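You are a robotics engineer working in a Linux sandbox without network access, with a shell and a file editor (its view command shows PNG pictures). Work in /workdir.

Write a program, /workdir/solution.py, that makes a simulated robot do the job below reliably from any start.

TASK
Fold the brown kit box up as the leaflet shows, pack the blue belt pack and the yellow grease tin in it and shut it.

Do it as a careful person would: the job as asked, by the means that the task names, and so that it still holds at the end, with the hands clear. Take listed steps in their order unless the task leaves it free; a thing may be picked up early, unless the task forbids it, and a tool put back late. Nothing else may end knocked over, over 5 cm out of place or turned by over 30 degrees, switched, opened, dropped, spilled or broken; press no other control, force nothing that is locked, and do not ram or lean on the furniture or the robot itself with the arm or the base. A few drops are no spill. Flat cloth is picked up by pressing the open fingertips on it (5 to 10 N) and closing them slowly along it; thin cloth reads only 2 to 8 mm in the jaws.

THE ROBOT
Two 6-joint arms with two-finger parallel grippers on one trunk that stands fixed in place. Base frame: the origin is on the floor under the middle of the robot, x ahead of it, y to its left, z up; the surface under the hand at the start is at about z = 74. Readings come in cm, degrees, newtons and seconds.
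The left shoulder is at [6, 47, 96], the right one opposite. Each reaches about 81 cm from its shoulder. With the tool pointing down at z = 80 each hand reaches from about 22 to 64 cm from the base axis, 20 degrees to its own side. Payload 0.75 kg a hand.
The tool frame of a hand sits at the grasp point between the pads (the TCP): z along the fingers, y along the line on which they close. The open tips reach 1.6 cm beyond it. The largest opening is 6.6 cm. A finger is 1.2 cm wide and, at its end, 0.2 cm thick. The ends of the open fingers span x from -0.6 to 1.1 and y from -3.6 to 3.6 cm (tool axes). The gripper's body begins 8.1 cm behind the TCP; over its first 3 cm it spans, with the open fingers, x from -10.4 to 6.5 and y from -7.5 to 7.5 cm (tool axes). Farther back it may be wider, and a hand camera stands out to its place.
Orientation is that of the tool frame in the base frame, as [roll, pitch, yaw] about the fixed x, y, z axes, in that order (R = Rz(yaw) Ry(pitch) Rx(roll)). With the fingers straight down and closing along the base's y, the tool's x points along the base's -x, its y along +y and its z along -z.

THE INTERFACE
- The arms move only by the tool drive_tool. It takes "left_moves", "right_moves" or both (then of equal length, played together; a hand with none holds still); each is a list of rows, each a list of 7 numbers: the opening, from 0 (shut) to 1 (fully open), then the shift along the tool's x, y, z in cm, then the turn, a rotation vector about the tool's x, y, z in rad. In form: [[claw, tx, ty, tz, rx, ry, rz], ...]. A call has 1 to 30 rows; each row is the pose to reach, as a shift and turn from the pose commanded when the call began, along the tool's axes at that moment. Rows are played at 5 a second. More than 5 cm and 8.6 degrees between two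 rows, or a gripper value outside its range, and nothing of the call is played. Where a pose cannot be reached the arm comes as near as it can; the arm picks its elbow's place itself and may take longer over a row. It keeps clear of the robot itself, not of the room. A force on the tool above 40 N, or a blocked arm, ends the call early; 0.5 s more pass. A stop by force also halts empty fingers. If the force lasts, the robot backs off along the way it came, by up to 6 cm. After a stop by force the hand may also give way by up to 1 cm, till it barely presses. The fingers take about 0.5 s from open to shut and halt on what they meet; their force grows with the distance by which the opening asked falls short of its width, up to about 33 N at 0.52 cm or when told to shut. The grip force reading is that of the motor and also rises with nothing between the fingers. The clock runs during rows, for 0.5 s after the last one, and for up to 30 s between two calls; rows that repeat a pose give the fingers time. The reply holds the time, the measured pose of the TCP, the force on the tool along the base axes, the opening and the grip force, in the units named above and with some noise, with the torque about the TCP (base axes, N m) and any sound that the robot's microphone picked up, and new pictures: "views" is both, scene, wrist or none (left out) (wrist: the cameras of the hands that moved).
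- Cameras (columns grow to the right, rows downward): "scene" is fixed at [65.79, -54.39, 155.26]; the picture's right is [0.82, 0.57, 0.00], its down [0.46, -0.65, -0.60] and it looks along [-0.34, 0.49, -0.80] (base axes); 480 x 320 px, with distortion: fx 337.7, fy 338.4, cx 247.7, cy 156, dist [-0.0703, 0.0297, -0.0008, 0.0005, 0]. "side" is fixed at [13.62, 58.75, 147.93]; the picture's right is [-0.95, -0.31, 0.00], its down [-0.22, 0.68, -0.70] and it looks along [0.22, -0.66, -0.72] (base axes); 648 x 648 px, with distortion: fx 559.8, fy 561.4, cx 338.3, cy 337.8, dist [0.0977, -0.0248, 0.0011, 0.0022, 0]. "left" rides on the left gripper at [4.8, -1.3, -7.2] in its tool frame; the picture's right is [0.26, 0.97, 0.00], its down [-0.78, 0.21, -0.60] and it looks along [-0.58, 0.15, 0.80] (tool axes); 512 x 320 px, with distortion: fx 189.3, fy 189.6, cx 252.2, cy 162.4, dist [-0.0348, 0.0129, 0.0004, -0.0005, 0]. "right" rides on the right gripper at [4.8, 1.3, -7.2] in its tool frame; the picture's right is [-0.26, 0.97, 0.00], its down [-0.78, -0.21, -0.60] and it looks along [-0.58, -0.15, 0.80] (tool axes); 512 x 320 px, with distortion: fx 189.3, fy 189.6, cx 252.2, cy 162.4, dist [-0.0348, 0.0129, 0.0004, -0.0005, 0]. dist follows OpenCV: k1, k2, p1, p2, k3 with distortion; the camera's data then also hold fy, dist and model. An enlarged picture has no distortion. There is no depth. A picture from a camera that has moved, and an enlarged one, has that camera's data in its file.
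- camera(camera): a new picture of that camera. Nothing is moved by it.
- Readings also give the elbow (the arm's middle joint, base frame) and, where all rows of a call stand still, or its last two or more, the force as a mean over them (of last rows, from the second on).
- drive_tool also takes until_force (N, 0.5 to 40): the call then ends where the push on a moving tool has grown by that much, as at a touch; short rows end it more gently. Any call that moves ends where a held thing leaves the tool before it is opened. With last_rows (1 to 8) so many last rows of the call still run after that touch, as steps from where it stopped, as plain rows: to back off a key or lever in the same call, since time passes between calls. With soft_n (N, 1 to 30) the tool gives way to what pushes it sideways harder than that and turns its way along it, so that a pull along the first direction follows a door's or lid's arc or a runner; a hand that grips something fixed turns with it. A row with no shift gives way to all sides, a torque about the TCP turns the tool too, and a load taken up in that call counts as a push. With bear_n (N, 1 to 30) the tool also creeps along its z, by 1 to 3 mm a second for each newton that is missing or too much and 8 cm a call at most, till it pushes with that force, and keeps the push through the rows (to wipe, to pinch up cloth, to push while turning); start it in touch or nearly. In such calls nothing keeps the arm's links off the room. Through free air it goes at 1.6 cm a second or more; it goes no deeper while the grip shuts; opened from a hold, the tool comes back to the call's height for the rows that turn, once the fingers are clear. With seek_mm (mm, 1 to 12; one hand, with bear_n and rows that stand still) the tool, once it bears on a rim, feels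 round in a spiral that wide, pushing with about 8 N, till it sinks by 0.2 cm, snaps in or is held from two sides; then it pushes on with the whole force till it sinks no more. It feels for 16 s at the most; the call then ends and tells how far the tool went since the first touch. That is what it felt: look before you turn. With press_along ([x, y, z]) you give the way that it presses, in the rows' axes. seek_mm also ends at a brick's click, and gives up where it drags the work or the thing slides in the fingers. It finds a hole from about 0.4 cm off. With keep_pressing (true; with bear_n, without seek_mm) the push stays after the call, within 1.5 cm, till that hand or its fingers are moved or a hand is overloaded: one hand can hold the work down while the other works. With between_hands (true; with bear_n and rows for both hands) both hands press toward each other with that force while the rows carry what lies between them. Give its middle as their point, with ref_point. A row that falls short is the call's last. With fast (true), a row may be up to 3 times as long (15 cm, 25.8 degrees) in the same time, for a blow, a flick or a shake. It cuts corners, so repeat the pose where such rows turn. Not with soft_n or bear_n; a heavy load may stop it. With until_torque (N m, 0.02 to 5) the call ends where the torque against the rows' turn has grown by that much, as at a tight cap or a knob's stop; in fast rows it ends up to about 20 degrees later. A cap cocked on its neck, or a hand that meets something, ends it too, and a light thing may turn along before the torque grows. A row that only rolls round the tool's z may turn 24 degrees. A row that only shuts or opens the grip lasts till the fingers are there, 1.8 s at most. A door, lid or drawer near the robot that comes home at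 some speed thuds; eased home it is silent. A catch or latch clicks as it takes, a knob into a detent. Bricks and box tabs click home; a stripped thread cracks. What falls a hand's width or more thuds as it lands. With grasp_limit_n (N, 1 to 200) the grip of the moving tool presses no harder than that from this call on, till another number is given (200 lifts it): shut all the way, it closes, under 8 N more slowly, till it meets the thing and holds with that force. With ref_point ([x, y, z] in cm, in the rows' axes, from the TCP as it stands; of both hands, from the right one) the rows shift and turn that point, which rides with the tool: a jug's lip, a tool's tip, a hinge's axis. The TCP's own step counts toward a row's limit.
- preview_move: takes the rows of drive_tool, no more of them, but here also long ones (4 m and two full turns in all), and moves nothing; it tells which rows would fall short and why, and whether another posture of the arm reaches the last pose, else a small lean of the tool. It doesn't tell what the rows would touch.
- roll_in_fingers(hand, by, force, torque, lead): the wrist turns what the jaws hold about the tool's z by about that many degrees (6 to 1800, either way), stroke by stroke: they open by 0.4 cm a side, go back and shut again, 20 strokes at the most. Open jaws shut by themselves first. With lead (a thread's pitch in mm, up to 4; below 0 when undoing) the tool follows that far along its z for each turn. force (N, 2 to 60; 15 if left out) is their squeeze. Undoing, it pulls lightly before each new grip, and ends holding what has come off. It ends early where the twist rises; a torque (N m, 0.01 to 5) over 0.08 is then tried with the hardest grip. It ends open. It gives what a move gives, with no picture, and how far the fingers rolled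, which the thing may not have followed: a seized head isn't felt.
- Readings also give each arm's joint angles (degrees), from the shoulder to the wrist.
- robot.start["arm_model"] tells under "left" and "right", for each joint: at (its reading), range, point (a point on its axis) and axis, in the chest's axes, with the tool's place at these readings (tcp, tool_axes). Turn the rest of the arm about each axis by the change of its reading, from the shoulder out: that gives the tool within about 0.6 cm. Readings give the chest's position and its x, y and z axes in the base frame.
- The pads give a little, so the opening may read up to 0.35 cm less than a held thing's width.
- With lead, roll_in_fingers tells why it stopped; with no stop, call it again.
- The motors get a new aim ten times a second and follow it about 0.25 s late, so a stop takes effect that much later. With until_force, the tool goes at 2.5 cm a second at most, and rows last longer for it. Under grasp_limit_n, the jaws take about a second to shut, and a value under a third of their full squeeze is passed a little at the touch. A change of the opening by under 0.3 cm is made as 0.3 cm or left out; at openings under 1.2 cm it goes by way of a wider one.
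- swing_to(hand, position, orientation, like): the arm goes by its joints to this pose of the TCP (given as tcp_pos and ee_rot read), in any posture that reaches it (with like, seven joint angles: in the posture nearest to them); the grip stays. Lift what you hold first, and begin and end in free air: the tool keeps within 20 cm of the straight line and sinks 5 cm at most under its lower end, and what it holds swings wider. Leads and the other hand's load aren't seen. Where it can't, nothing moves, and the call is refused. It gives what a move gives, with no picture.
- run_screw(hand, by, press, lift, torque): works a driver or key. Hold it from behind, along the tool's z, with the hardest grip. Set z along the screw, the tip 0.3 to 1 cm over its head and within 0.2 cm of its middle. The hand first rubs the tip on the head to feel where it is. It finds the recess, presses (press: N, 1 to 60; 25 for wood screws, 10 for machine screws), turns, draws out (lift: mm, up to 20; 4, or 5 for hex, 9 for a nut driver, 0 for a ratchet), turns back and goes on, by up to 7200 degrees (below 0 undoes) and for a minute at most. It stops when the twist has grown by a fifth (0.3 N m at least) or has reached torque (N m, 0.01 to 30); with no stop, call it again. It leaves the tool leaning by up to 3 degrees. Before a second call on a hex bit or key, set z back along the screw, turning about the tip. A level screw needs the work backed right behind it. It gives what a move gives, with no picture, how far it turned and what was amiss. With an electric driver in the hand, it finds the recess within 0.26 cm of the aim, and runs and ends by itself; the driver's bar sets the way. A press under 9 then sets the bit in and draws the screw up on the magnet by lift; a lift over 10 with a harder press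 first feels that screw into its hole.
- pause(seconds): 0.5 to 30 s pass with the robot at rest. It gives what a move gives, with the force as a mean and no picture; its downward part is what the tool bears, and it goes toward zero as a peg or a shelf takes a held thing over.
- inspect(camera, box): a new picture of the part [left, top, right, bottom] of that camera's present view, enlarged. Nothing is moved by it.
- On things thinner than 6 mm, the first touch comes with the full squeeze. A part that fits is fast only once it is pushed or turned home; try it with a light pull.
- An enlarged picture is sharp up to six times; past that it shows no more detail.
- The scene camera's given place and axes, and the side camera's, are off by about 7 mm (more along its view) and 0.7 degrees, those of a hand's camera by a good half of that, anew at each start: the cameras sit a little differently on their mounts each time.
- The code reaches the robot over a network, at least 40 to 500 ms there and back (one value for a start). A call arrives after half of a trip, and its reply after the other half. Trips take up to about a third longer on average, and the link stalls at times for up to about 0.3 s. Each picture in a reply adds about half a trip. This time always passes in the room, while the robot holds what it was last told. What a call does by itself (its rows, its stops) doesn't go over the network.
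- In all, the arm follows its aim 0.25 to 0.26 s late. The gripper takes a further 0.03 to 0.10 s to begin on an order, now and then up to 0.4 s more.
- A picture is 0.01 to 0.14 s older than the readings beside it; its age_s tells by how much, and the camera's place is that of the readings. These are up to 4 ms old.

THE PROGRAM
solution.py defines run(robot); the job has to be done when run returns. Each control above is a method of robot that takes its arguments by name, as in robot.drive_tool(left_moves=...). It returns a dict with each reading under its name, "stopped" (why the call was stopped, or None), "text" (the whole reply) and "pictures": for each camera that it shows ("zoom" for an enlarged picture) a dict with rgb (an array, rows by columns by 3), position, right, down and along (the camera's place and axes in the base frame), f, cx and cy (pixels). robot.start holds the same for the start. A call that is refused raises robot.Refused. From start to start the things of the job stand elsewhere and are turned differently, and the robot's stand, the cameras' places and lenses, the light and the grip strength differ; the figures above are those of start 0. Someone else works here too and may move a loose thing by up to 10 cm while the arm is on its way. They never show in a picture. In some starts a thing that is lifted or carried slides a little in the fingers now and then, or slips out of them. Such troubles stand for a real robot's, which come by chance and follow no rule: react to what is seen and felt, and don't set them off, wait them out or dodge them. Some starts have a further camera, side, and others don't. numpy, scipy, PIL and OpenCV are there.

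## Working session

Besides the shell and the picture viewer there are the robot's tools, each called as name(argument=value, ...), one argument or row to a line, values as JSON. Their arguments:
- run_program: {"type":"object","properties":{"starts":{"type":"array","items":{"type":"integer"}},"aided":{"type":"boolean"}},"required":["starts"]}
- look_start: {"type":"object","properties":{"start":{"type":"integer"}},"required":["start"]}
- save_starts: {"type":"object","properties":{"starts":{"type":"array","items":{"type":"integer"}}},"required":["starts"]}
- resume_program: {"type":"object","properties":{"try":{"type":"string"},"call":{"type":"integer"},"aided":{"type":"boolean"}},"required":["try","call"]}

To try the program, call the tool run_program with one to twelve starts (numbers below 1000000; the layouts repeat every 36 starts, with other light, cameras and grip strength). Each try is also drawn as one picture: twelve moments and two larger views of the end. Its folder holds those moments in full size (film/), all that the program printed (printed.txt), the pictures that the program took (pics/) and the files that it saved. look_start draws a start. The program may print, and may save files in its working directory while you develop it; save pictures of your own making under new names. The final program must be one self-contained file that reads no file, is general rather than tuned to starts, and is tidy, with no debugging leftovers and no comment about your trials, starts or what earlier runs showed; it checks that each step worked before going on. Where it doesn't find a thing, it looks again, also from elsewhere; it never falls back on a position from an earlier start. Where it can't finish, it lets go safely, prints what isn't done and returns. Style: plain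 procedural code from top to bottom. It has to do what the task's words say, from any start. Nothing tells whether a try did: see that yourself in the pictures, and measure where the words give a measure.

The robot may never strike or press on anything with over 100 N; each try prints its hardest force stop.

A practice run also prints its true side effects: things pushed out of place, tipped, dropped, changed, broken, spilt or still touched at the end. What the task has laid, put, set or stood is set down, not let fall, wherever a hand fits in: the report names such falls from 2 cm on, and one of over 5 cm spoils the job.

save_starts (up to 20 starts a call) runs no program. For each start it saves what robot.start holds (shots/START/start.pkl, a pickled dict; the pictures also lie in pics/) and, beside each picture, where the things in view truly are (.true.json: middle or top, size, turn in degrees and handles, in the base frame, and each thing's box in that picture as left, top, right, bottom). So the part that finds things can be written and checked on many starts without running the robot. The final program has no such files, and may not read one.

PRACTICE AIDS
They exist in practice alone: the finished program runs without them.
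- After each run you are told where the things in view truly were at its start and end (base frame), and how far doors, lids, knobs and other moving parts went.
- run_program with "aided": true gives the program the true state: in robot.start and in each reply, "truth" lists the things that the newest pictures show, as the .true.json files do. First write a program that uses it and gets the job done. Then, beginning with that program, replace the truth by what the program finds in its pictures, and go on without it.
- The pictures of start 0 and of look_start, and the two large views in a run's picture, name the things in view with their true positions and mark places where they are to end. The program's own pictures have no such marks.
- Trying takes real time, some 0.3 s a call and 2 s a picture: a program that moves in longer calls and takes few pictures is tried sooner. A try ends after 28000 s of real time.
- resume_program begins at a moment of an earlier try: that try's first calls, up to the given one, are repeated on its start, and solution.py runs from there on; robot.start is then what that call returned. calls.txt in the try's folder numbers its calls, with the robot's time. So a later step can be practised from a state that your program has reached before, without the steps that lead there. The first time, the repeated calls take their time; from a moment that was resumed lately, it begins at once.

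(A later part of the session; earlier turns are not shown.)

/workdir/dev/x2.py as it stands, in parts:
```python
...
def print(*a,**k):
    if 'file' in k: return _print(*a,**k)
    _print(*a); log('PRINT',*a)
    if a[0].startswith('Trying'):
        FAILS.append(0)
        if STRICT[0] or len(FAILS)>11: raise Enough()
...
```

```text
truly, at the end (base frame, cm): brown kit box middle [34.4, 0.0, 74.1], turned -159.0 degrees; blue belt pack middle [31.0, -2.0, 75.3], turned -68.0 degrees; brown kit box inside top [34.5, -0.1, 74.3], turned -159.0 degrees; brown kit box wall top middle [31.8, 6.9, 79.5], turned to 88.7 degrees (shut 90.0, open 0.0); brown kit box left front ear middle [37.6, 9.1, 76.8], turned to 89.6 degrees (shut 90.0, open 0.0); brown kit box front wall middle [31.6, 7.2, 76.8], turned to 89.5 degrees (shut 90.0, open 0.0); brown kit box back wall middle [37.3, -7.2, 76.8], turned to 87.7 degrees (shut 90.0, open 0.0); brown kit box inner wall middle [31.9, 6.5, 76.9], turned to 90.5 degrees (shut 90.0, open 0.0); brown kit box lid flap middle [32.1, 6.1, 76.9], turned to 86.2 degrees (shut 90.0, open 0.0); brown kit box right front ear middle [25.9, 4.6, 76.8], turned to 89.6 degrees (shut 90.0, open 0.0); brown kit box right lid wing middle [26.6, -3.5, 77.3], turned to 93.1 degrees (shut 90.0, open 0.0); brown kit box right side middle [25.9, -3.3, 76.8], turned to 89.5 degrees (shut 90.0, open 0.0); brown kit box left back ear middle [42.9, -4.5, 76.8], turned to 89.5 degrees (shut 90.0, open 0.0); brown kit box lid middle [34.7, -0.6, 79.3], turned to 93.6 degrees (shut 90.0, open 0.0); brown kit box left side middle [43.0, 3.4, 76.8], turned to 89.7 degrees (shut 90.0, open 0.0); brown kit box left lid wing middle [42.6, 2.7, 77.3], turned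 to 94.3 degrees (shut 90.0, open 0.0)
truly, parts that move: brown kit box back wall turns from 90 (shut) to 0 (open) degrees: -0 at the start, -0.9 to 90.5 on the way, 87.7 at the end; brown kit box right back ear turns from 90 (shut) to 0 (open) degrees: 0 at the start, -74.1 to 172 on the way, 89.6 at the end; brown kit box right side turns from 90 (shut) to 0 (open) degrees: -0 at the start, -0 to 159.9 on the way, 89.5 at the end; brown kit box lid turns from 90 (shut) to 0 (open) degrees: 0 at the start, -0.1 to 93.6 on the way, 93.6 at the end; brown kit box left back ear turns from 90 (shut) to 0 (open) degrees: 0 at the start, -74.5 to 172 on the way, 89.5 at the end; brown kit box right lid wing turns from 90 (shut) to 0 (open) degrees: 0 at the start, 0 to 170.3 on the way, 93.1 at the end; brown kit box left side turns from 90 (shut) to 0 (open) degrees: -0 at the start, -0 to 160.1 on the way, 89.7 at the end; brown kit box front wall turns from 90 (shut) to 0 (open) degrees: -0 at the start, -0.1 to 90.6 on the way, 89.5 at the end
The box is folded, packed and shut.

start 108016: the program ran to its end; ended at 1193 s after 435 calls; force stops 0; side effects: none; picture: runs/133_start108016/film.png
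truly, at the start (base frame, cm): brown kit box middle [44.9, 4.2, 74.1], turned -4.0 degrees; blue belt pack middle [34.8, -30.3, 75.0], turned -5.0 degrees; brown kit box inside top [44.9, 4.3, 74.3], turned -4.0 degrees; yellow grease tin middle [51.9, -39.9, 75.0], turned -64.0 degrees; brown kit box left side middle [33.1, 5.0, 74.1], turned to 0.0 degrees (shut 90.0, open 0.0); brown kit box left front ear middle [32.4, -5.2, 74.1], turned to -0.0 degrees (shut 90.0, open 0.0); brown kit box left back ear middle [33.9, 15.3, 74.1], turned to 0.0 degrees (shut 90.0, open 0.0); brown kit box front wall middle [44.1, -6.1, 74.1], turned to -0.0 degrees (shut 90.0, open 0.0); brown kit box wall top middle [43.9, -9.1, 74.1], turned to -0.0 degrees (shut 90.0, open 0.0); brown kit box inner wall middle [43.7, -12.1, 74.1], turned to -0.0 degrees (shut 90.0, open 0.0); brown kit box back wall middle [45.7, 14.4, 74.1], turned to -0.0 degrees (shut 90.0, open 0.0); brown kit box left lid wing middle [35.8, 25.4, 74.1], turned to 0.0 degrees (shut 90.0, open 0.0); brown kit box right side middle [56.7, 3.3, 74.1], turned to 0.0 degrees (shut 90.0, open 0.0); brown kit box right front ear middle [55.9, -7.0, 74.1], turned to -0.0 degrees (shut 90.0, open 0.0); brown kit box lid middle [46.4, 24.2, 74.1], turned to 0.0 degrees (shut 90.0, open 0.0); brown kit box right back ear middle [57.5, 13.5, 74.1], turned to 0.0 degrees (shut 90.0, open 0.0)
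truly, at the end (base frame, cm): brown kit box middle [36.9, 0.9, 74.1], turned -25.0 degrees; blue belt pack middle [33.8, 2.8, 75.3], turned 66.0 degrees; brown kit box inside top [37.0, 1.0, 74.3], turned -25.0 degrees; yellow grease tin middle [40.0, 0.0, 75.3], turned -69.0 degrees; brown kit box left back ear middle [34.4, 10.1, 76.8], turned to 89.5 degrees (shut 90.0, open 0.0); brown kit box wall top middle [33.8, -5.8, 79.4], turned to 93.1 degrees (shut 90.0, open 0.0); brown kit box right front ear middle [39.4, -8.4, 76.8], turned to 89.6 degrees (shut 90.0, open 0.0); brown kit box front wall middle [33.7, -6.1, 76.8], turned to 89.5 degrees (shut 90.0, open 0.0); brown kit box back wall middle [40.2, 7.9, 76.8], turned to 88.1 degrees (shut 90.0, open 0.0); brown kit box inner wall middle [34.0, -5.5, 76.8], turned to 86.1 degrees (shut 90.0, open 0.0); brown kit box left lid wing middle [29.4, 4.9, 77.1], turned to 94.9 degrees (shut 90.0, open 0.0); brown kit box lid flap middle [34.1, -5.1, 76.6], turned to 85.4 degrees (shut 90.0, open 0.0); brown kit box left side middle [28.6, 4.7, 76.8], turned to 90.2 degrees (shut 90.0, open 0.0); brown kit box left front ear middle [28.2, -3.2, 76.8], turned to 89.6 degrees (shut 90.0, open 0.0); brown kit box lid middle [37.2, 1.5, 79.1], turned to 94.4 degrees (shut 90.0, open 0.0); brown kit box right back ear middle [45.7, 4.9, 76.8], turned to 89.5 degrees (shut 90.0, open 0.0)
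truly, parts that move: brown kit box left side turns from 90 (shut) to 0 (open) degrees: 0 at the start, 0 to 161.7 on the way, 90.2 at the end; brown kit box left front ear turns from 90 (shut) to 0 (open) degrees: -0 at the start, -78.9 to 172 on the way, 89.6 at the end; brown kit box left back ear turns from 90 (shut) to 0 (open) degrees: 0 at the start, -78.8 to 172 on the way, 89.5 at the end; brown kit box front wall turns from 90 (shut) to 0 (open) degrees: -0 at the start, -0.1 to 90.5 on the way, 89.5 at the end; brown kit box wall top turns from 90 (shut) to 0 (open) degrees: -0 at the start, -0.1 to 94.9 on the way, 93.1 at the end; brown kit box inner wall turns from 90 (shut) to 0 (open) degrees: -0 at the start, -0 to 130.2 on the way, 86.1 at the end; brown kit box back wall turns from 90 (shut) to 0 (open) degrees: -0 at the start, -1 to 90.5 on the way, 88.1 at the end; brown kit box left lid wing turns from 90 (shut) to 0 (open) degrees: 0 at the start, 0 to 172 on the way, 94.9 at the end
The box is folded, packed and shut.

start 108029: the program ran to its end; ended at 1095 s after 416 calls; force stops 0; side effects: none; picture: runs/133_start108029/film.png
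truly, at the start (base frame, cm): brown kit box middle [35.3, 11.1, 74.1], turned 45.0 degrees; blue belt pack middle [34.9, -20.7, 75.0], turned -135.0 degrees; brown kit box inside top [35.2, 11.2, 74.3], turned 45.0 degrees; yellow grease tin middle [29.0, -33.2, 75.0], turned 97.0 degrees; brown kit box right side middle [43.8, 19.3, 74.1], turned to -0.0 degrees (shut 90.0, open 0.0); brown kit box front wall middle [42.6, 3.7, 74.1], turned to -0.0 degrees (shut 90.0, open 0.0); brown kit box back wall middle [28.1, 18.4, 74.1], turned to -0.0 degrees (shut 90.0, open 0.0); brown kit box right front ear middle [50.9, 12.0, 74.1], turned to -0.0 degrees (shut 90.0, open 0.0); brown kit box right back ear middle [36.6, 26.6, 74.1], turned to 0.0 degrees (shut 90.0, open 0.0); brown kit box wall top middle [44.7, 1.6, 74.1], turned to -0.0 degrees (shut 90.0, open 0.0); brown kit box inner wall middle [46.7, -0.5, 74.1], turned to -0.0 degrees (shut 90.0, open 0.0); brown kit box left side middle [26.9, 2.8, 74.1], turned to 0.0 degrees (shut 90.0, open 0.0); brown kit box left front ear middle [34.1, -4.5, 74.1], turned to -0.0 degrees (shut 90.0, open 0.0); brown kit box left back ear middle [19.7, 10.1, 74.1], turned to 0.0 degrees (shut 90.0, open 0.0); brown kit box lid middle [21.2, 25.4, 74.1], turned to -0.0 degrees (shut 90.0, open 0.0); brown kit box right lid wing middle [28.6, 33.2, 74.1], turned to 0.0 degrees (shut 90.0, open 0.0)
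truly, at the end (base frame, cm): brown kit box middle [40.1, 1.1, 74.1], turned -13.0 degrees; blue belt pack middle [36.6, 2.3, 75.3], turned 76.0 degrees; brown kit box inside top [40.1, 1.3, 74.3], turned -13.0 degrees; yellow grease tin middle [43.0, 0.5, 75.3], turned -84.0 degrees; brown kit box left back ear middle [35.7, 9.7, 76.8], turned to 89.5 degrees (shut 90.0, open 0.0); brown kit box wall top middle [38.5, -6.0, 79.4], turned to 92.1 degrees (shut 90.0, open 0.0); brown kit box back wall middle [41.8, 8.7, 76.8], turned to 87.8 degrees (shut 90.0, open 0.0); brown kit box front wall middle [38.4, -6.3, 76.8], turned to 89.5 degrees (shut 90.0, open 0.0); brown kit box left front ear middle [32.4, -4.6, 76.8], turned to 89.6 degrees (shut 90.0, open 0.0); brown kit box inner wall middle [38.6, -5.7, 76.8], turned to 87.2 degrees (shut 90.0, open 0.0); brown kit box right front ear middle [44.5, -7.4, 76.8], turned to 89.6 degrees (shut 90.0, open 0.0); brown kit box lid flap middle [38.7, -5.2, 76.7], turned to 85.3 degrees (shut 90.0, open 0.0); brown kit box left lid wing middle [31.8, 3.5, 77.1], turned to 93.3 degrees (shut 90.0, open 0.0); brown kit box left side middle [31.2, 3.2, 76.8], turned to 89.8 degrees (shut 90.0, open 0.0); brown kit box lid middle [40.3, 1.8, 79.2], turned to 94.5 degrees (shut 90.0, open 0.0); brown kit box right back ear middle [47.8, 6.9, 76.8], turned to 89.5 degrees (shut 90.0, open 0.0)
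truly, parts that move: brown kit box right side turns from 90 (shut) to 0 (open) degrees: -0 at the start, -0 to 161.4 on the way, 89.7 at the end; brown kit box front wall turns from 90 (shut) to 0 (open) degrees: -0 at the start, -0.1 to 90.6 on the way, 89.5 at the end; brown kit box back wall turns from 90 (shut) to 0 (open) degrees: -0 at the start, -1.2 to 90.5 on the way, 87.8 at the end; brown kit box right front ear turns from 90 (shut) to 0 (open) degrees: -0 at the start, -78.8 to 172 on the way, 89.6 at the end; brown kit box right back ear turns from 90 (shut) to 0 (open) degrees: 0 at the start, -78.8 to 172 on the way, 89.5 at the end; brown kit box wall top turns from 90 (shut) to 0 (open) degrees: -0 at the start, -0 to 94.3 on the way, 92.1 at the end; brown kit box inner wall turns from 90 (shut) to 0 (open) degrees: -0 at the start, -0 to 126.1 on the way, 87.2 at the end; brown kit box left side turns from 90 (shut) to 0 (open) degrees: 0 at the start, 0 to 161.4 on the way, 89.8 at the end
The box is folded, packed and shut.

start 108003: the program ran to its end; ended at 999 s after 400 calls; force stops 0; side effects: none; picture: runs/133_start108003/film.png
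truly, at the start (base frame, cm): brown kit box middle [39.1, 1.7, 74.1], turned 22.0 degrees; blue belt pack middle [39.9, -28.1, 75.0], turned -62.0 degrees; brown kit box inside top [39.0, 1.9, 74.3], turned 22.0 degrees; yellow grease tin middle [59.2, -22.9, 75.0], turned 170.0 degrees; brown kit box inner wall middle [45.2, -13.3, 74.1], turned to -0.0 degrees (shut 90.0, open 0.0); brown kit box wall top middle [44.1, -10.6, 74.1], turned to -0.0 degrees (shut 90.0, open 0.0); brown kit box front wall middle [43.0, -7.8, 74.1], turned to -0.0 degrees (shut 90.0, open 0.0); brown kit box left front ear middle [32.0, -12.2, 74.1], turned to -0.0 degrees (shut 90.0, open 0.0); brown kit box back wall middle [35.2, 11.3, 74.1], turned to -0.0 degrees (shut 90.0, open 0.0); brown kit box left back ear middle [24.3, 6.8, 74.1], turned to 0.0 degrees (shut 90.0, open 0.0); brown kit box lid middle [31.5, 20.4, 74.1], turned to -0.0 degrees (shut 90.0, open 0.0); brown kit box right back ear middle [46.1, 15.7, 74.1], turned to 0.0 degrees (shut 90.0, open 0.0); brown kit box left side middle [28.1, -2.7, 74.1], turned to 0.0 degrees (shut 90.0, open 0.0); brown kit box left lid wing middle [21.4, 16.6, 74.1], turned to 0.0 degrees (shut 90.0, open 0.0); brown kit box right front ear middle [53.9, -3.3, 74.1], turned to -0.0 degrees (shut 90.0, open 0.0); brown kit box right side middle [50.0, 6.2, 74.1], turned to -0.0 degrees (shut 90.0, open 0.0)
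truly, at the end (base frame, cm): brown kit box middle [36.6, 0.1, 74.1], turned -23.0 degrees; blue belt pack middle [32.8, 1.9, 75.3], turned -113.0 degrees; brown kit box inside top [36.7, 0.2, 74.3], turned -23.0 degrees; yellow grease tin middle [40.0, -0.5, 75.3], turned 172.0 degrees; brown kit box left back ear middle [33.8, 9.3, 76.8], turned to 89.5 degrees (shut 90.0, open 0.0); brown kit box wall top middle [33.7, -6.7, 79.4], turned to 92.3 degrees (shut 90.0, open 0.0); brown kit box right front ear middle [39.4, -9.1, 76.8], turned to 89.6 degrees (shut 90.0, open 0.0); brown kit box front wall middle [33.6, -7.0, 76.8], turned to 89.5 degrees (shut 90.0, open 0.0); brown kit box back wall middle [39.6, 7.2, 76.8], turned to 88.6 degrees (shut 90.0, open 0.0); brown kit box inner wall middle [33.9, -6.3, 76.8], turned to 87.0 degrees (shut 90.0, open 0.0); brown kit box lid flap middle [34.0, -5.9, 76.6], turned to 85.9 degrees (shut 90.0, open 0.0); brown kit box left lid wing middle [28.9, 3.8, 77.1], turned to 94.5 degrees (shut 90.0, open 0.0); brown kit box left side middle [28.2, 3.7, 76.8], turned to 89.6 degrees (shut 90.0, open 0.0); brown kit box left front ear middle [28.0, -4.2, 76.8], turned to 89.6 degrees (shut 90.0, open 0.0); brown kit box lid middle [36.9, 0.7, 79.1], turned to 94.0 degrees (shut 90.0, open 0.0); brown kit box right back ear middle [45.2, 4.4, 76.8], turned to 89.5 degrees (shut 90.0, open 0.0)
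truly, parts that move: brown kit box inner wall turns from 90 (shut) to 0 (open) degrees: -0 at the start, -0 to 126 on the way, 87 at the end; brown kit box wall top turns from 90 (shut) to 0 (open) degrees: -0 at the start, -0 to 94.2 on the way, 92.3 at the end; brown kit box front wall turns from 90 (shut) to 0 (open) degrees: -0 at the start, -0.1 to 90.7 on the way, 89.5 at the end; brown kit box left front ear turns from 90 (shut) to 0 (open) degrees: -0 at the start, -78.9 to 172 on the way, 89.6 at the end; brown kit box back wall turns from 90 (shut) to 0 (open) degrees: -0 at the start, -1.1 to 90.5 on the way, 88.6 at the end; brown kit box left back ear turns from 90 (shut) to 0 (open) degrees: 0 at the start, -78.9 to 172 on the way, 89.5 at the end; brown kit box lid turns from 90 (shut) to 0 (open) degrees: -0 at the start, -0.4 to 94 on the way, 94 at the end; brown kit box right back ear turns from 90 (shut) to 0 (open) degrees: 0 at the start, -75.1 to 172 on the way, 89.5 at the end
The box is folded, packed and shut.

start 108021: the program ran to its end; ended at 1151 s after 406 calls; force stops 0; side effects: none; picture: runs/133_start108021/film.png
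truly, at the start (base frame, cm): brown kit box middle [44.0, -1.0, 74.1], turned 17.0 degrees; blue belt pack middle [26.8, -40.3, 75.0], turned 162.0 degrees; brown kit box inside top [43.9, -0.8, 74.3], turned 17.0 degrees; yellow grease tin middle [37.9, -25.3, 75.0], turned 99.0 degrees; brown kit box left front ear middle [35.8, -14.3, 74.1], turned to -0.0 degrees (shut 90.0, open 0.0); brown kit box left back ear middle [29.7, 5.3, 74.1], turned to 0.0 degrees (shut 90.0, open 0.0); brown kit box left side middle [32.7, -4.5, 74.1], turned to 0.0 degrees (shut 90.0, open 0.0); brown kit box inner wall middle [48.8, -16.5, 74.1], turned to -0.0 degrees (shut 90.0, open 0.0); brown kit box wall top middle [48.0, -13.7, 74.1], turned to -0.0 degrees (shut 90.0, open 0.0); brown kit box front wall middle [47.1, -10.8, 74.1], turned to -0.0 degrees (shut 90.0, open 0.0); brown kit box left lid wing middle [27.7, 15.3, 74.1], turned to 0.0 degrees (shut 90.0, open 0.0); brown kit box back wall middle [40.9, 8.9, 74.1], turned to -0.0 degrees (shut 90.0, open 0.0); brown kit box lid middle [38.0, 18.2, 74.1], turned to 0.0 degrees (shut 90.0, open 0.0); brown kit box right back ear middle [52.2, 12.3, 74.1], turned to 0.0 degrees (shut 90.0, open 0.0); brown kit box lid flap middle [35.2, 27.2, 74.1], turned to 0.0 degrees (shut 90.0, open 0.0); brown kit box right front ear middle [58.3, -7.2, 74.1], turned to -0.0 degrees (shut 90.0, open 0.0)
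truly, at the end (base frame, cm): brown kit box middle [31.5, -0.2, 74.1], turned -29.0 degrees; blue belt pack middle [34.9, -1.6, 75.3], turned -118.0 degrees; brown kit box inside top [31.6, -0.1, 74.3], turned -29.0 degrees; yellow grease tin middle [28.4, 2.0, 75.3], turned -169.0 degrees; brown kit box right front ear middle [33.4, -9.7, 76.8], turned to 89.6 degrees (shut 90.0, open 0.0); brown kit box wall top middle [28.0, -6.7, 79.4], turned to 94.3 degrees (shut 90.0, open 0.0); brown kit box left back ear middle [29.6, 9.1, 76.7], turned to 89.5 degrees (shut 90.0, open 0.0); brown kit box front wall middle [27.8, -7.0, 76.8], turned to 89.5 degrees (shut 90.0, open 0.0); brown kit box inner wall middle [28.1, -6.4, 76.8], turned to 84.9 degrees (shut 90.0, open 0.0); brown kit box lid flap middle [28.4, -6.0, 76.9], turned to 86.2 degrees (shut 90.0, open 0.0); brown kit box back wall middle [35.2, 6.6, 76.8], turned to 87.7 degrees (shut 90.0, open 0.0); brown kit box left lid wing middle [24.2, 4.2, 77.3], turned to 95.0 degrees (shut 90.0, open 0.0); brown kit box right side middle [39.5, -4.6, 76.8], turned to 90.2 degrees (shut 90.0, open 0.0); brown kit box right lid wing middle [39.1, -3.9, 77.3], turned to 96.0 degrees (shut 90.0, open 0.0); brown kit box left front ear middle [22.6, -3.7, 76.7], turned to 89.6 degrees (shut 90.0, open 0.0); brown kit box left side middle [23.5, 4.1, 76.8], turned to 91.3 degrees (shut 90.0, open 0.0)
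truly, parts that move: brown kit box left front ear turns from 90 (shut) to 0 (open) degrees: -0 at the start, -78.9 to 172 on the way, 89.6 at the end; brown kit box left back ear turns from 90 (shut) to 0 (open) degrees: 0 at the start, -78.8 to 172 on the way, 89.5 at the end; brown kit box left side turns from 90 (shut) to 0 (open) degrees: 0 at the start, 0 to 161.5 on the way, 91.3 at the end; brown kit box inner wall turns from 90 (shut) to 0 (open) degrees: -0 at the start, -0 to 109.2 on the way, 84.9 at the end; brown kit box wall top turns from 90 (shut) to 0 (open) degrees: -0 at the start, -0 to 97.3 on the way, 94.3 at the end; brown kit box front wall turns from 90 (shut) to 0 (open) degrees: -0 at the start, -0 to 90.7 on the way, 89.5 at the end; brown kit box left lid wing turns from 90 (shut) to 0 (open) degrees: 0 at the start, -0.1 to 172 on the way, 95 at the end; brown kit box back wall turns from 90 (shut) to 0 (open) degrees: -0 at the start, -1.1 to 90.5 on the way, 87.7 at the end
The box is folded, packed and shut.

start 108034: the program ran to its end; ended at 1059 s after 406 calls; force stops 0; side effects: none; picture: runs/133_start108034/film.png
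truly, at the start (base frame, cm): brown kit box middle [45.9, 2.6, 74.1], turned 0.0 degrees; blue belt pack middle [34.1, -30.1, 75.0], turned -52.0 degrees; brown kit box inside top [45.9, 2.7, 74.3], turned 0.0 degrees; yellow grease tin middle [47.3, -26.0, 75.0], turned 177.0 degrees; brown kit box left side middle [34.0, 2.6, 74.1], turned to -0.0 degrees (shut 90.0, open 0.0); brown kit box left back ear middle [34.1, 12.8, 74.1], turned to 0.0 degrees (shut 90.0, open 0.0); brown kit box inner wall middle [45.9, -13.7, 74.1], turned to -0.0 degrees (shut 90.0, open 0.0); brown kit box left front ear middle [34.1, -7.7, 74.1], turned to -0.0 degrees (shut 90.0, open 0.0); brown kit box back wall middle [45.9, 12.9, 74.1], turned to -0.0 degrees (shut 90.0, open 0.0); brown kit box wall top middle [45.9, -10.7, 74.1], turned to -0.0 degrees (shut 90.0, open 0.0); brown kit box front wall middle [45.9, -7.8, 74.1], turned to -0.0 degrees (shut 90.0, open 0.0); brown kit box left lid wing middle [35.1, 23.0, 74.1], turned to 0.0 degrees (shut 90.0, open 0.0); brown kit box lid middle [45.9, 22.7, 74.1], turned to 0.0 degrees (shut 90.0, open 0.0); brown kit box right side middle [57.7, 2.6, 74.1], turned to -0.0 degrees (shut 90.0, open 0.0); brown kit box right back ear middle [57.7, 12.8, 74.1], turned to 0.0 degrees (shut 90.0, open 0.0); brown kit box right front ear middle [57.7, -7.7, 74.1], turned to -0.0 degrees (shut 90.0, open 0.0)
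truly, at the end (base frame, cm): brown kit box middle [45.1, 5.0, 74.1], turned -5.0 degrees; blue belt pack middle [41.4, 5.3, 75.3], turned 86.0 degrees; brown kit box inside top [45.1, 5.1, 74.3], turned -5.0 degrees; yellow grease tin middle [48.4, 5.2, 75.3], turned 135.0 degrees; brown kit box left back ear middle [39.5, 12.8, 76.8], turned to 89.5 degrees (shut 90.0, open 0.0); brown kit box back wall middle [45.7, 12.7, 76.8], turned to 87.8 degrees (shut 90.0, open 0.0); brown kit box left lid wing middle [36.6, 6.1, 77.2], turned to 94.8 degrees (shut 90.0, open 0.0); brown kit box left side middle [36.0, 5.7, 76.8], turned to 89.8 degrees (shut 90.0, open 0.0); brown kit box lid middle [45.2, 5.7, 79.2], turned to 94.2 degrees (shut 90.0, open 0.0); brown kit box right back ear middle [51.9, 11.8, 76.8], turned to 89.6 degrees (shut 90.0, open 0.0); brown kit box wall top middle [44.5, -2.4, 79.5], turned to 89.1 degrees (shut 90.0, open 0.0); brown kit box left front ear middle [38.3, -1.9, 76.8], turned to 89.6 degrees (shut 90.0, open 0.0); brown kit box front wall middle [44.5, -2.7, 76.8], turned to 89.5 degrees (shut 90.0, open 0.0); brown kit box inner wall middle [44.5, -2.0, 76.9], turned to 90.2 degrees (shut 90.0, open 0.0); brown kit box lid flap middle [44.6, -1.5, 76.7], turned to 85.5 degrees (shut 90.0, open 0.0)
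truly, parts that move: brown kit box left side turns from 90 (shut) to 0 (open) degrees: -0 at the start, -0 to 161.4 on the way, 89.8 at the end; brown kit box left back ear turns from 90 (shut) to 0 (open) degrees: 0 at the start, -78.8 to 172 on the way, 89.5 at the end; brown kit box inner wall turns from 90 (shut) to 0 (open) degrees: -0 at the start, -0 to 128.2 on the way, 90.2 at the end; brown kit box left front ear turns from 90 (shut) to 0 (open) degrees: -0 at the start, -78.8 to 172 on the way, 89.6 at the end; brown kit box back wall turns from 90 (shut) to 0 (open) degrees: -0 at the start, -1.2 to 90.5 on the way, 87.8 at the end; brown kit box wall top turns from 90 (shut) to 0 (open) degrees: -0 at the start, -0.1 to 90.5 on the way, 89.1 at the end; brown kit box front wall turns from 90 (shut) to 0 (open) degrees: -0 at the start, -0.1 to 90.5 on the way, 89.5 at the end; brown kit box left lid wing turns from 90 (shut) to 0 (open) degrees: 0 at the start, 0 to 172 on the way, 94.8 at the end
The box is folded, packed and shut.

start 108005: the program ran to its end; ended at 1012 s after 386 calls; force stops 0; side effects: none; picture: runs/133_start108005/film.png
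truly, at the start (base frame, cm): brown kit box middle [32.2, -1.6, 74.1], turned -26.0 degrees; blue belt pack middle [29.7, -28.6, 75.0], turned 138.0 degrees; brown kit box inside top [32.3, -1.5, 74.3], turned -26.0 degrees; yellow grease tin middle [43.1, -32.1, 75.0], turned 33.0 degrees; brown kit box left side middle [21.7, 3.6, 74.1], turned to 0.0 degrees (shut 90.0, open 0.0); brown kit box front wall middle [27.7, -10.9, 74.1], turned to -0.0 degrees (shut 90.0, open 0.0); brown kit box back wall middle [36.8, 7.6, 74.1], turned to -0.0 degrees (shut 90.0, open 0.0); brown kit box left front ear middle [17.1, -5.6, 74.1], turned to -0.0 degrees (shut 90.0, open 0.0); brown kit box left back ear middle [26.2, 12.8, 74.1], turned to 0.0 degrees (shut 90.0, open 0.0); brown kit box wall top middle [26.4, -13.6, 74.1], turned to -0.0 degrees (shut 90.0, open 0.0); brown kit box right side middle [42.8, -6.8, 74.1], turned to 0.0 degrees (shut 90.0, open 0.0); brown kit box inner wall middle [25.1, -16.2, 74.1], turned to -0.0 degrees (shut 90.0, open 0.0); brown kit box right front ear middle [38.3, -16.0, 74.1], turned to -0.0 degrees (shut 90.0, open 0.0); brown kit box right back ear middle [47.4, 2.4, 74.1], turned to 0.0 degrees (shut 90.0, open 0.0); brown kit box lid middle [41.2, 16.4, 74.1], turned to 0.0 degrees (shut 90.0, open 0.0); brown kit box left lid wing middle [31.7, 21.5, 74.1], turned to 0.0 degrees (shut 90.0, open 0.0)
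truly, at the end (base frame, cm): brown kit box middle [39.6, 1.4, 74.1], turned -12.0 degrees; blue belt pack middle [35.8, 2.1, 75.3], turned -102.0 degrees; brown kit box inside top [39.6, 1.5, 74.3], turned -12.0 degrees; yellow grease tin middle [42.8, 1.2, 75.3], turned 37.0 degrees; brown kit box left back ear middle [35.1, 9.9, 76.8], turned to 89.5 degrees (shut 90.0, open 0.0); brown kit box wall top middle [38.0, -5.8, 79.4], turned to 91.3 degrees (shut 90.0, open 0.0); brown kit box back wall middle [41.2, 8.9, 76.8], turned to 87.7 degrees (shut 90.0, open 0.0); brown kit box front wall middle [37.9, -6.1, 76.8], turned to 89.5 degrees (shut 90.0, open 0.0); brown kit box inner wall middle [38.1, -5.4, 76.8], turned to 87.9 degrees (shut 90.0, open 0.0); brown kit box lid flap middle [38.2, -5.0, 77.0], turned to 86.4 degrees (shut 90.0, open 0.0); brown kit box left lid wing middle [31.3, 3.6, 77.3], turned to 93.8 degrees (shut 90.0, open 0.0); brown kit box right front ear middle [44.1, -7.1, 76.8], turned to 89.6 degrees (shut 90.0, open 0.0); brown kit box left side middle [30.6, 3.3, 76.8], turned to 89.5 degrees (shut 90.0, open 0.0); brown kit box right back ear middle [47.3, 7.2, 76.8], turned to 89.5 degrees (shut 90.0, open 0.0); brown kit box lid middle [39.7, 2.1, 79.3], turned to 93.4 degrees (shut 90.0, open 0.0)
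truly, parts that move: brown kit box left side turns from 90 (shut) to 0 (open) degrees: 0 at the start, 0 to 156.8 on the way, 89.5 at the end; brown kit box front wall turns from 90 (shut) to 0 (open) degrees: -0 at the start, -0.1 to 90.6 on the way, 89.5 at the end; brown kit box back wall turns from 90 (shut) to 0 (open) degrees: -0 at the start, -1.6 to 90.5 on the way, 87.7 at the end; brown kit box left front ear turns from 90 (shut) to 0 (open) degrees: -0 at the start, -64.9 to 172 on the way, 89.6 at the end; brown kit box left back ear turns from 90 (shut) to 0 (open) degrees: 0 at the start, -57.3 to 172 on the way, 89.5 at the end; brown kit box wall top turns from 90 (shut) to 0 (open) degrees: -0 at the start, -0.1 to 92.1 on the way, 91.3 at the end; brown kit box right side turns from 90 (shut) to 0 (open) degrees: 0 at the start, 0 to 160.2 on the way, 89.5 at the end; brown kit box inner wall turns from 90 (shut) to 0 (open) degrees: -0 at the start, -0 to 124.9 on the way, 87.9 at the end
The box is folded, packed and shut.
```

```bash
cd /workdir; ls runs/133_start108000 runs/133_start108000/film; python3 - <<'E'
from PIL import Image
import glob
for d in sorted(glob.glob('runs/133_start*')):
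    print(d, Image.open(d+'/film.png').size)
E
```

```text
runs/133_start108000:
calls.txt
film
film.png
pics
printed.txt
solution.py

runs/133_start108000/film:
00_0s.png
01_41s.png
02_73s.png
03_141s.png
04_205s.png
05_303s.png
06_390s.png
07_543s.png
08_765s.png
09_1005s.png
10_1115s.png
11_1253s.png
runs/133_start108000 (1280, 1000)
runs/133_start108003 (1280, 1000)
runs/133_start108005 (1280, 1000)
runs/133_start108007 (1280, 1000)
runs/133_start108010 (1280, 1000)
runs/133_start108012 (1280, 1000)
runs/133_start108016 (1280, 1000)
runs/133_start108021 (1280, 1000)
runs/133_start108027 (1280, 1000)
runs/133_start108029 (1280, 1000)
runs/133_start108032 (1280, 1000)
runs/133_start108034 (1280, 1000)
```

View /workdir/runs/133_start108007/film.png

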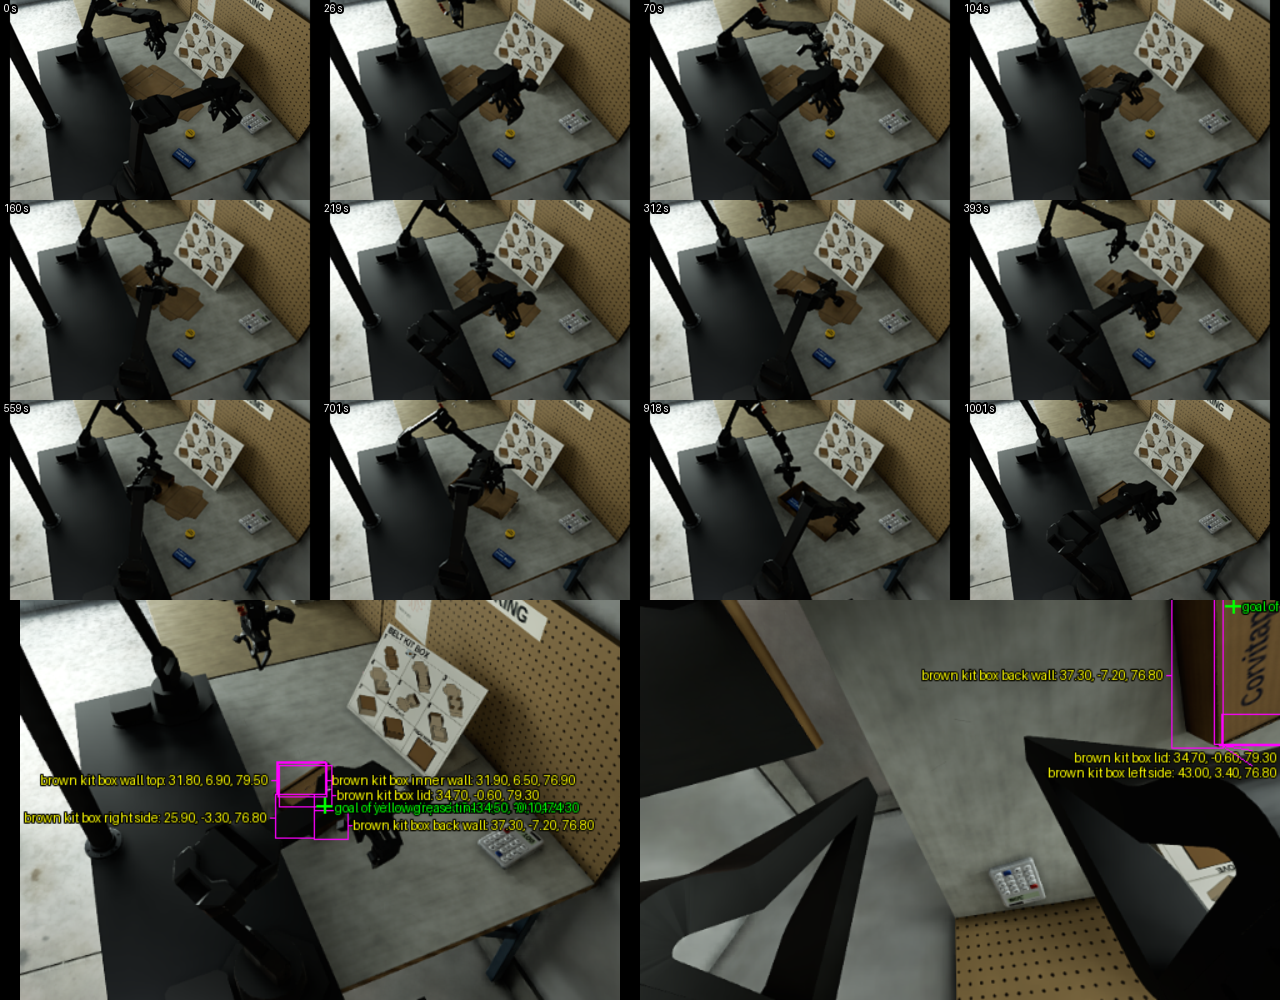

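```bash
cd /workdir; ls runs/133_start108007/pics | grep png | tail -30 | tr '\n' ' '; python3 - <<'E'
from PIL import Image, ImageDraw
import glob
fs=sorted(glob.glob('runs/133_start108007/pics/*.png'))[-20:]
W=Image.new('RGB',(5*320,4*210))
for i,f in enumerate(fs):
    im=Image.open(f).convert('RGB').resize((320,210)); ImageDraw.Draw(im).text((3,3),f.split('/')[-1],fill=(255,255,0)); W.paste(im,(i%5*320,i//5*210))
W.save('dev/m133a.png')
W=Image.new('RGB',(4*400,3*260))
for i,d in enumerate(sorted(glob.glob('runs/133_start*'))):
    fs=[f for f in sorted(glob.glob(d+'/pics/*.png')) if 'left' in f or 'right' in f]
    im=Image.open(fs[-1]).convert('RGB').resize((400,260)); ImageDraw.Draw(im).text((3,3),d[-6:]+' '+fs[-1].split('/')[-1],fill=(255,255,0)); W.paste(im,(i%4*400,i//4*260))
W.save('dev/m133b.png')
E
```

```text
114_right.png 135_right.png 147_right.png 155_left.png 166_left.png 177_left.png 187_left.png 194_left.png 204_left.png 213_left.png 228_left.png 268_left.png 274_right.png 291_right.png 314_right.png 324_left.png 331_right.png 351_right.png 356_right.png 367_right.png 369_left.png 373_right.png 383_right.png 385_left.png 394_left.png 399_right.png 401_right.png 403_right.png 410_right.png 431_left.png 
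```

View /workdir/dev/m133a.png

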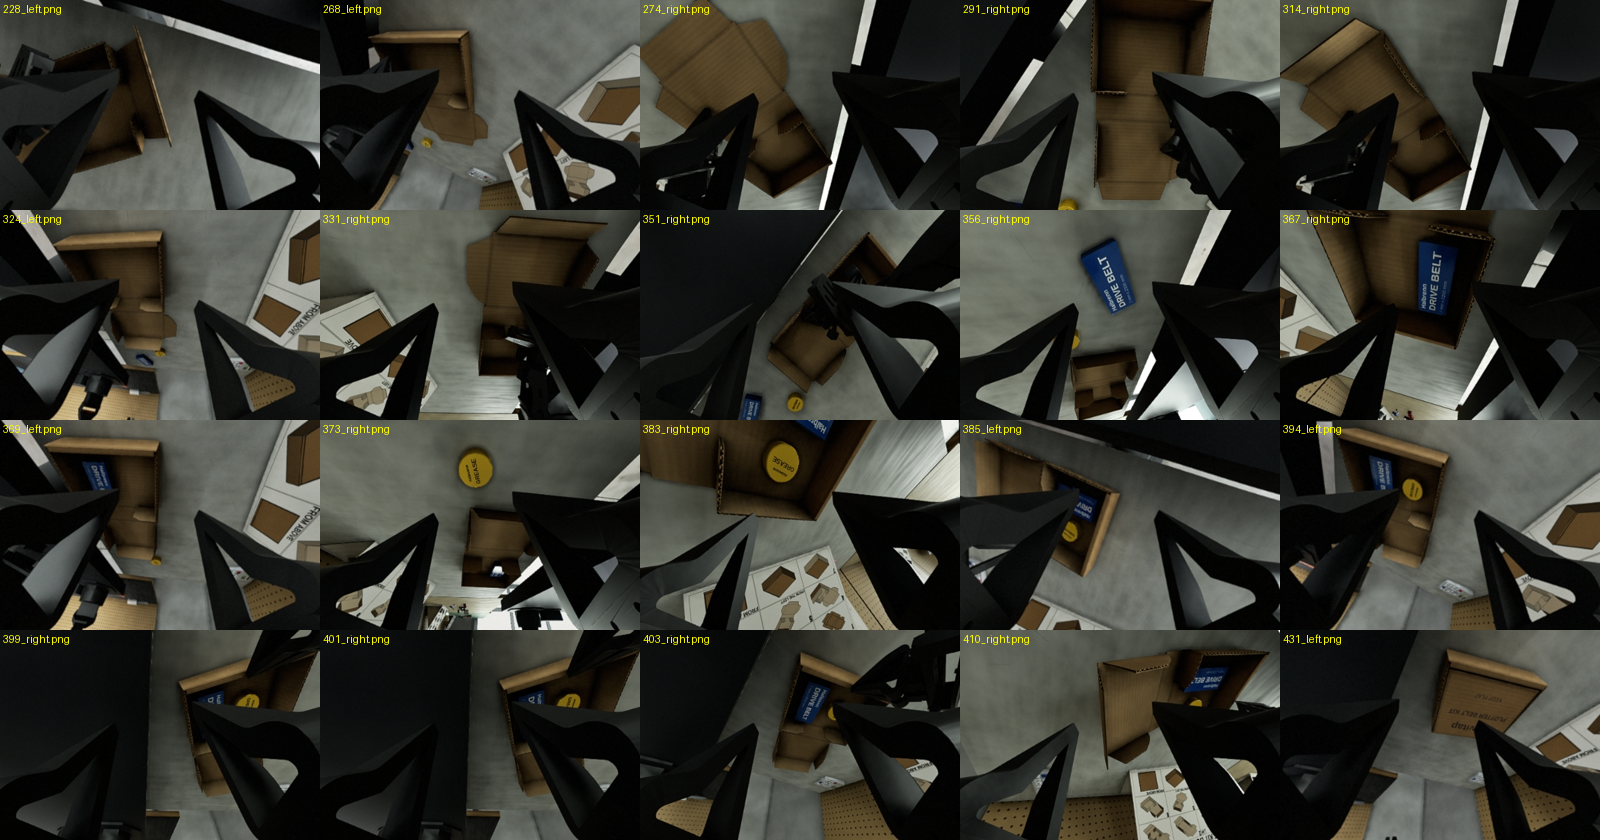

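View /workdir/dev/m133b.png

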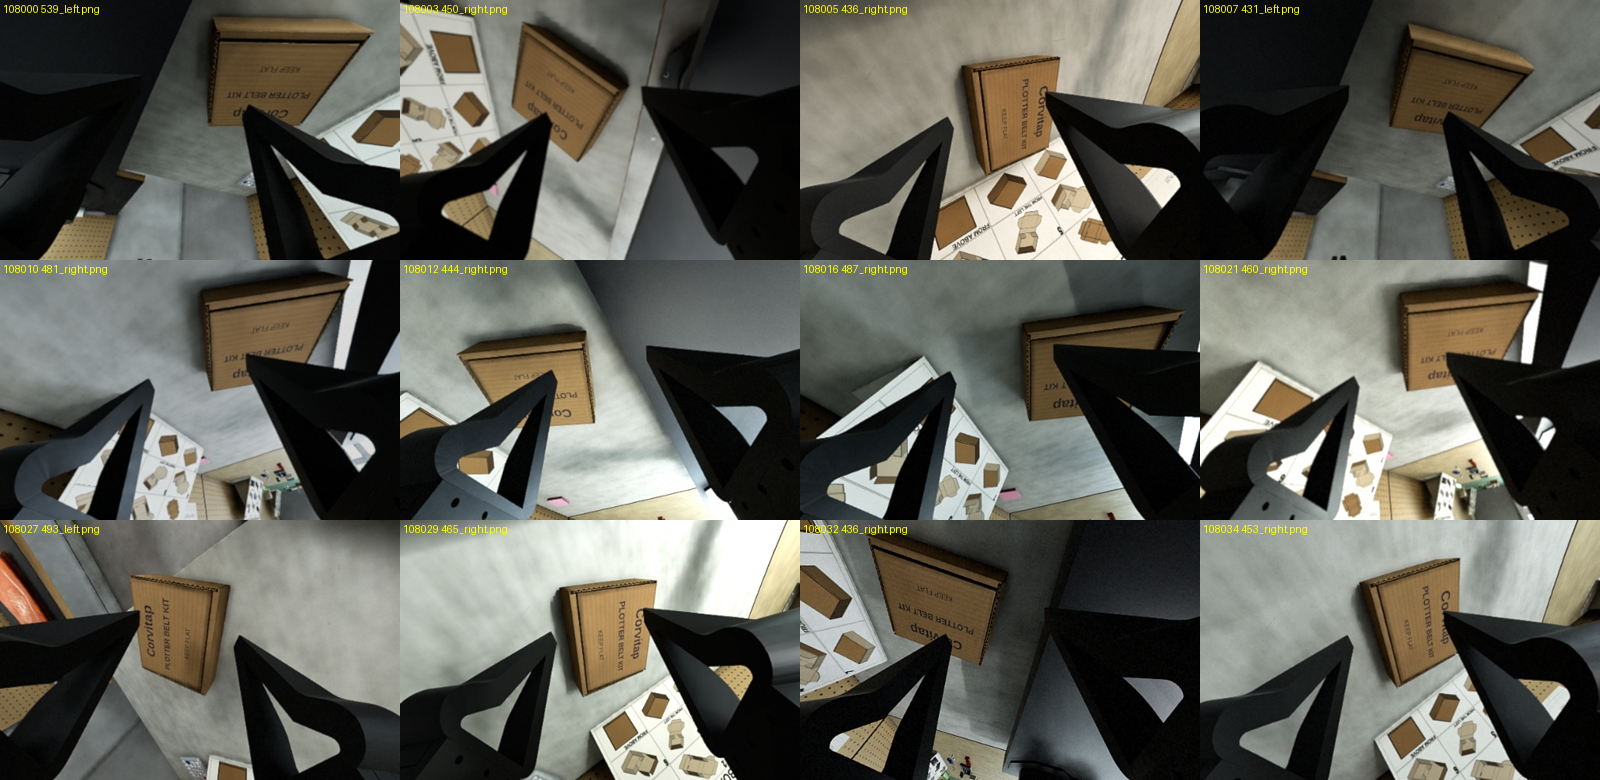

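```bash
cd /workdir; cmp solution.py runs/133_start108005/solution.py && echo same; grep -n "^import\|^from\|print(" solution.py; grep -n -i "#.*\(trial\|start [0-9]\|earlier run\|todo\|tried\)" solution.py; sed -n 1,14p solution.py
```

```text
same
6:import re
7:from itertools import product
8:from types import SimpleNamespace
10:import cv2
11:import numpy as np
12:from scipy.ndimage import map_coordinates, maximum_filter
13:from scipy.optimize import least_squares
14:from scipy.spatial import cKDTree
15:from scipy.spatial.distance import cdist
16:from scipy.spatial.transform import Rotation
1003:        print("Looking from here, since", trouble)
1958:        print("The %s hasn't come to its place, since %s" % (thing.name, trouble))
2306:            print("Trying again, since", trouble)
2332:        print("The box is folded, packed and shut.")
2334:        print("Stopped, since %s. Not done: %s." % (trouble, ", ".join(step[0] for step in steps)))
2340:            print("The %s hand stays where it is, since %s." % (hand, trouble))
1249:    for plan in now.failed:  # a way that has been tried in vain, and those much like it, are less welcome
"""Fold the kit box, pack the belt pack and the grease tin in it, and shut it.

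Lengths are in cm. The box frame has its origin under the middle of the box's
floor, x toward the right side wall, y toward the lid and z up.
"""
import re
from itertools import product
from types import SimpleNamespace

import cv2
import numpy as np
from scipy.ndimage import map_coordinates, maximum_filter
from scipy.optimize import least_squares
from scipy.spatial import cKDTree
```

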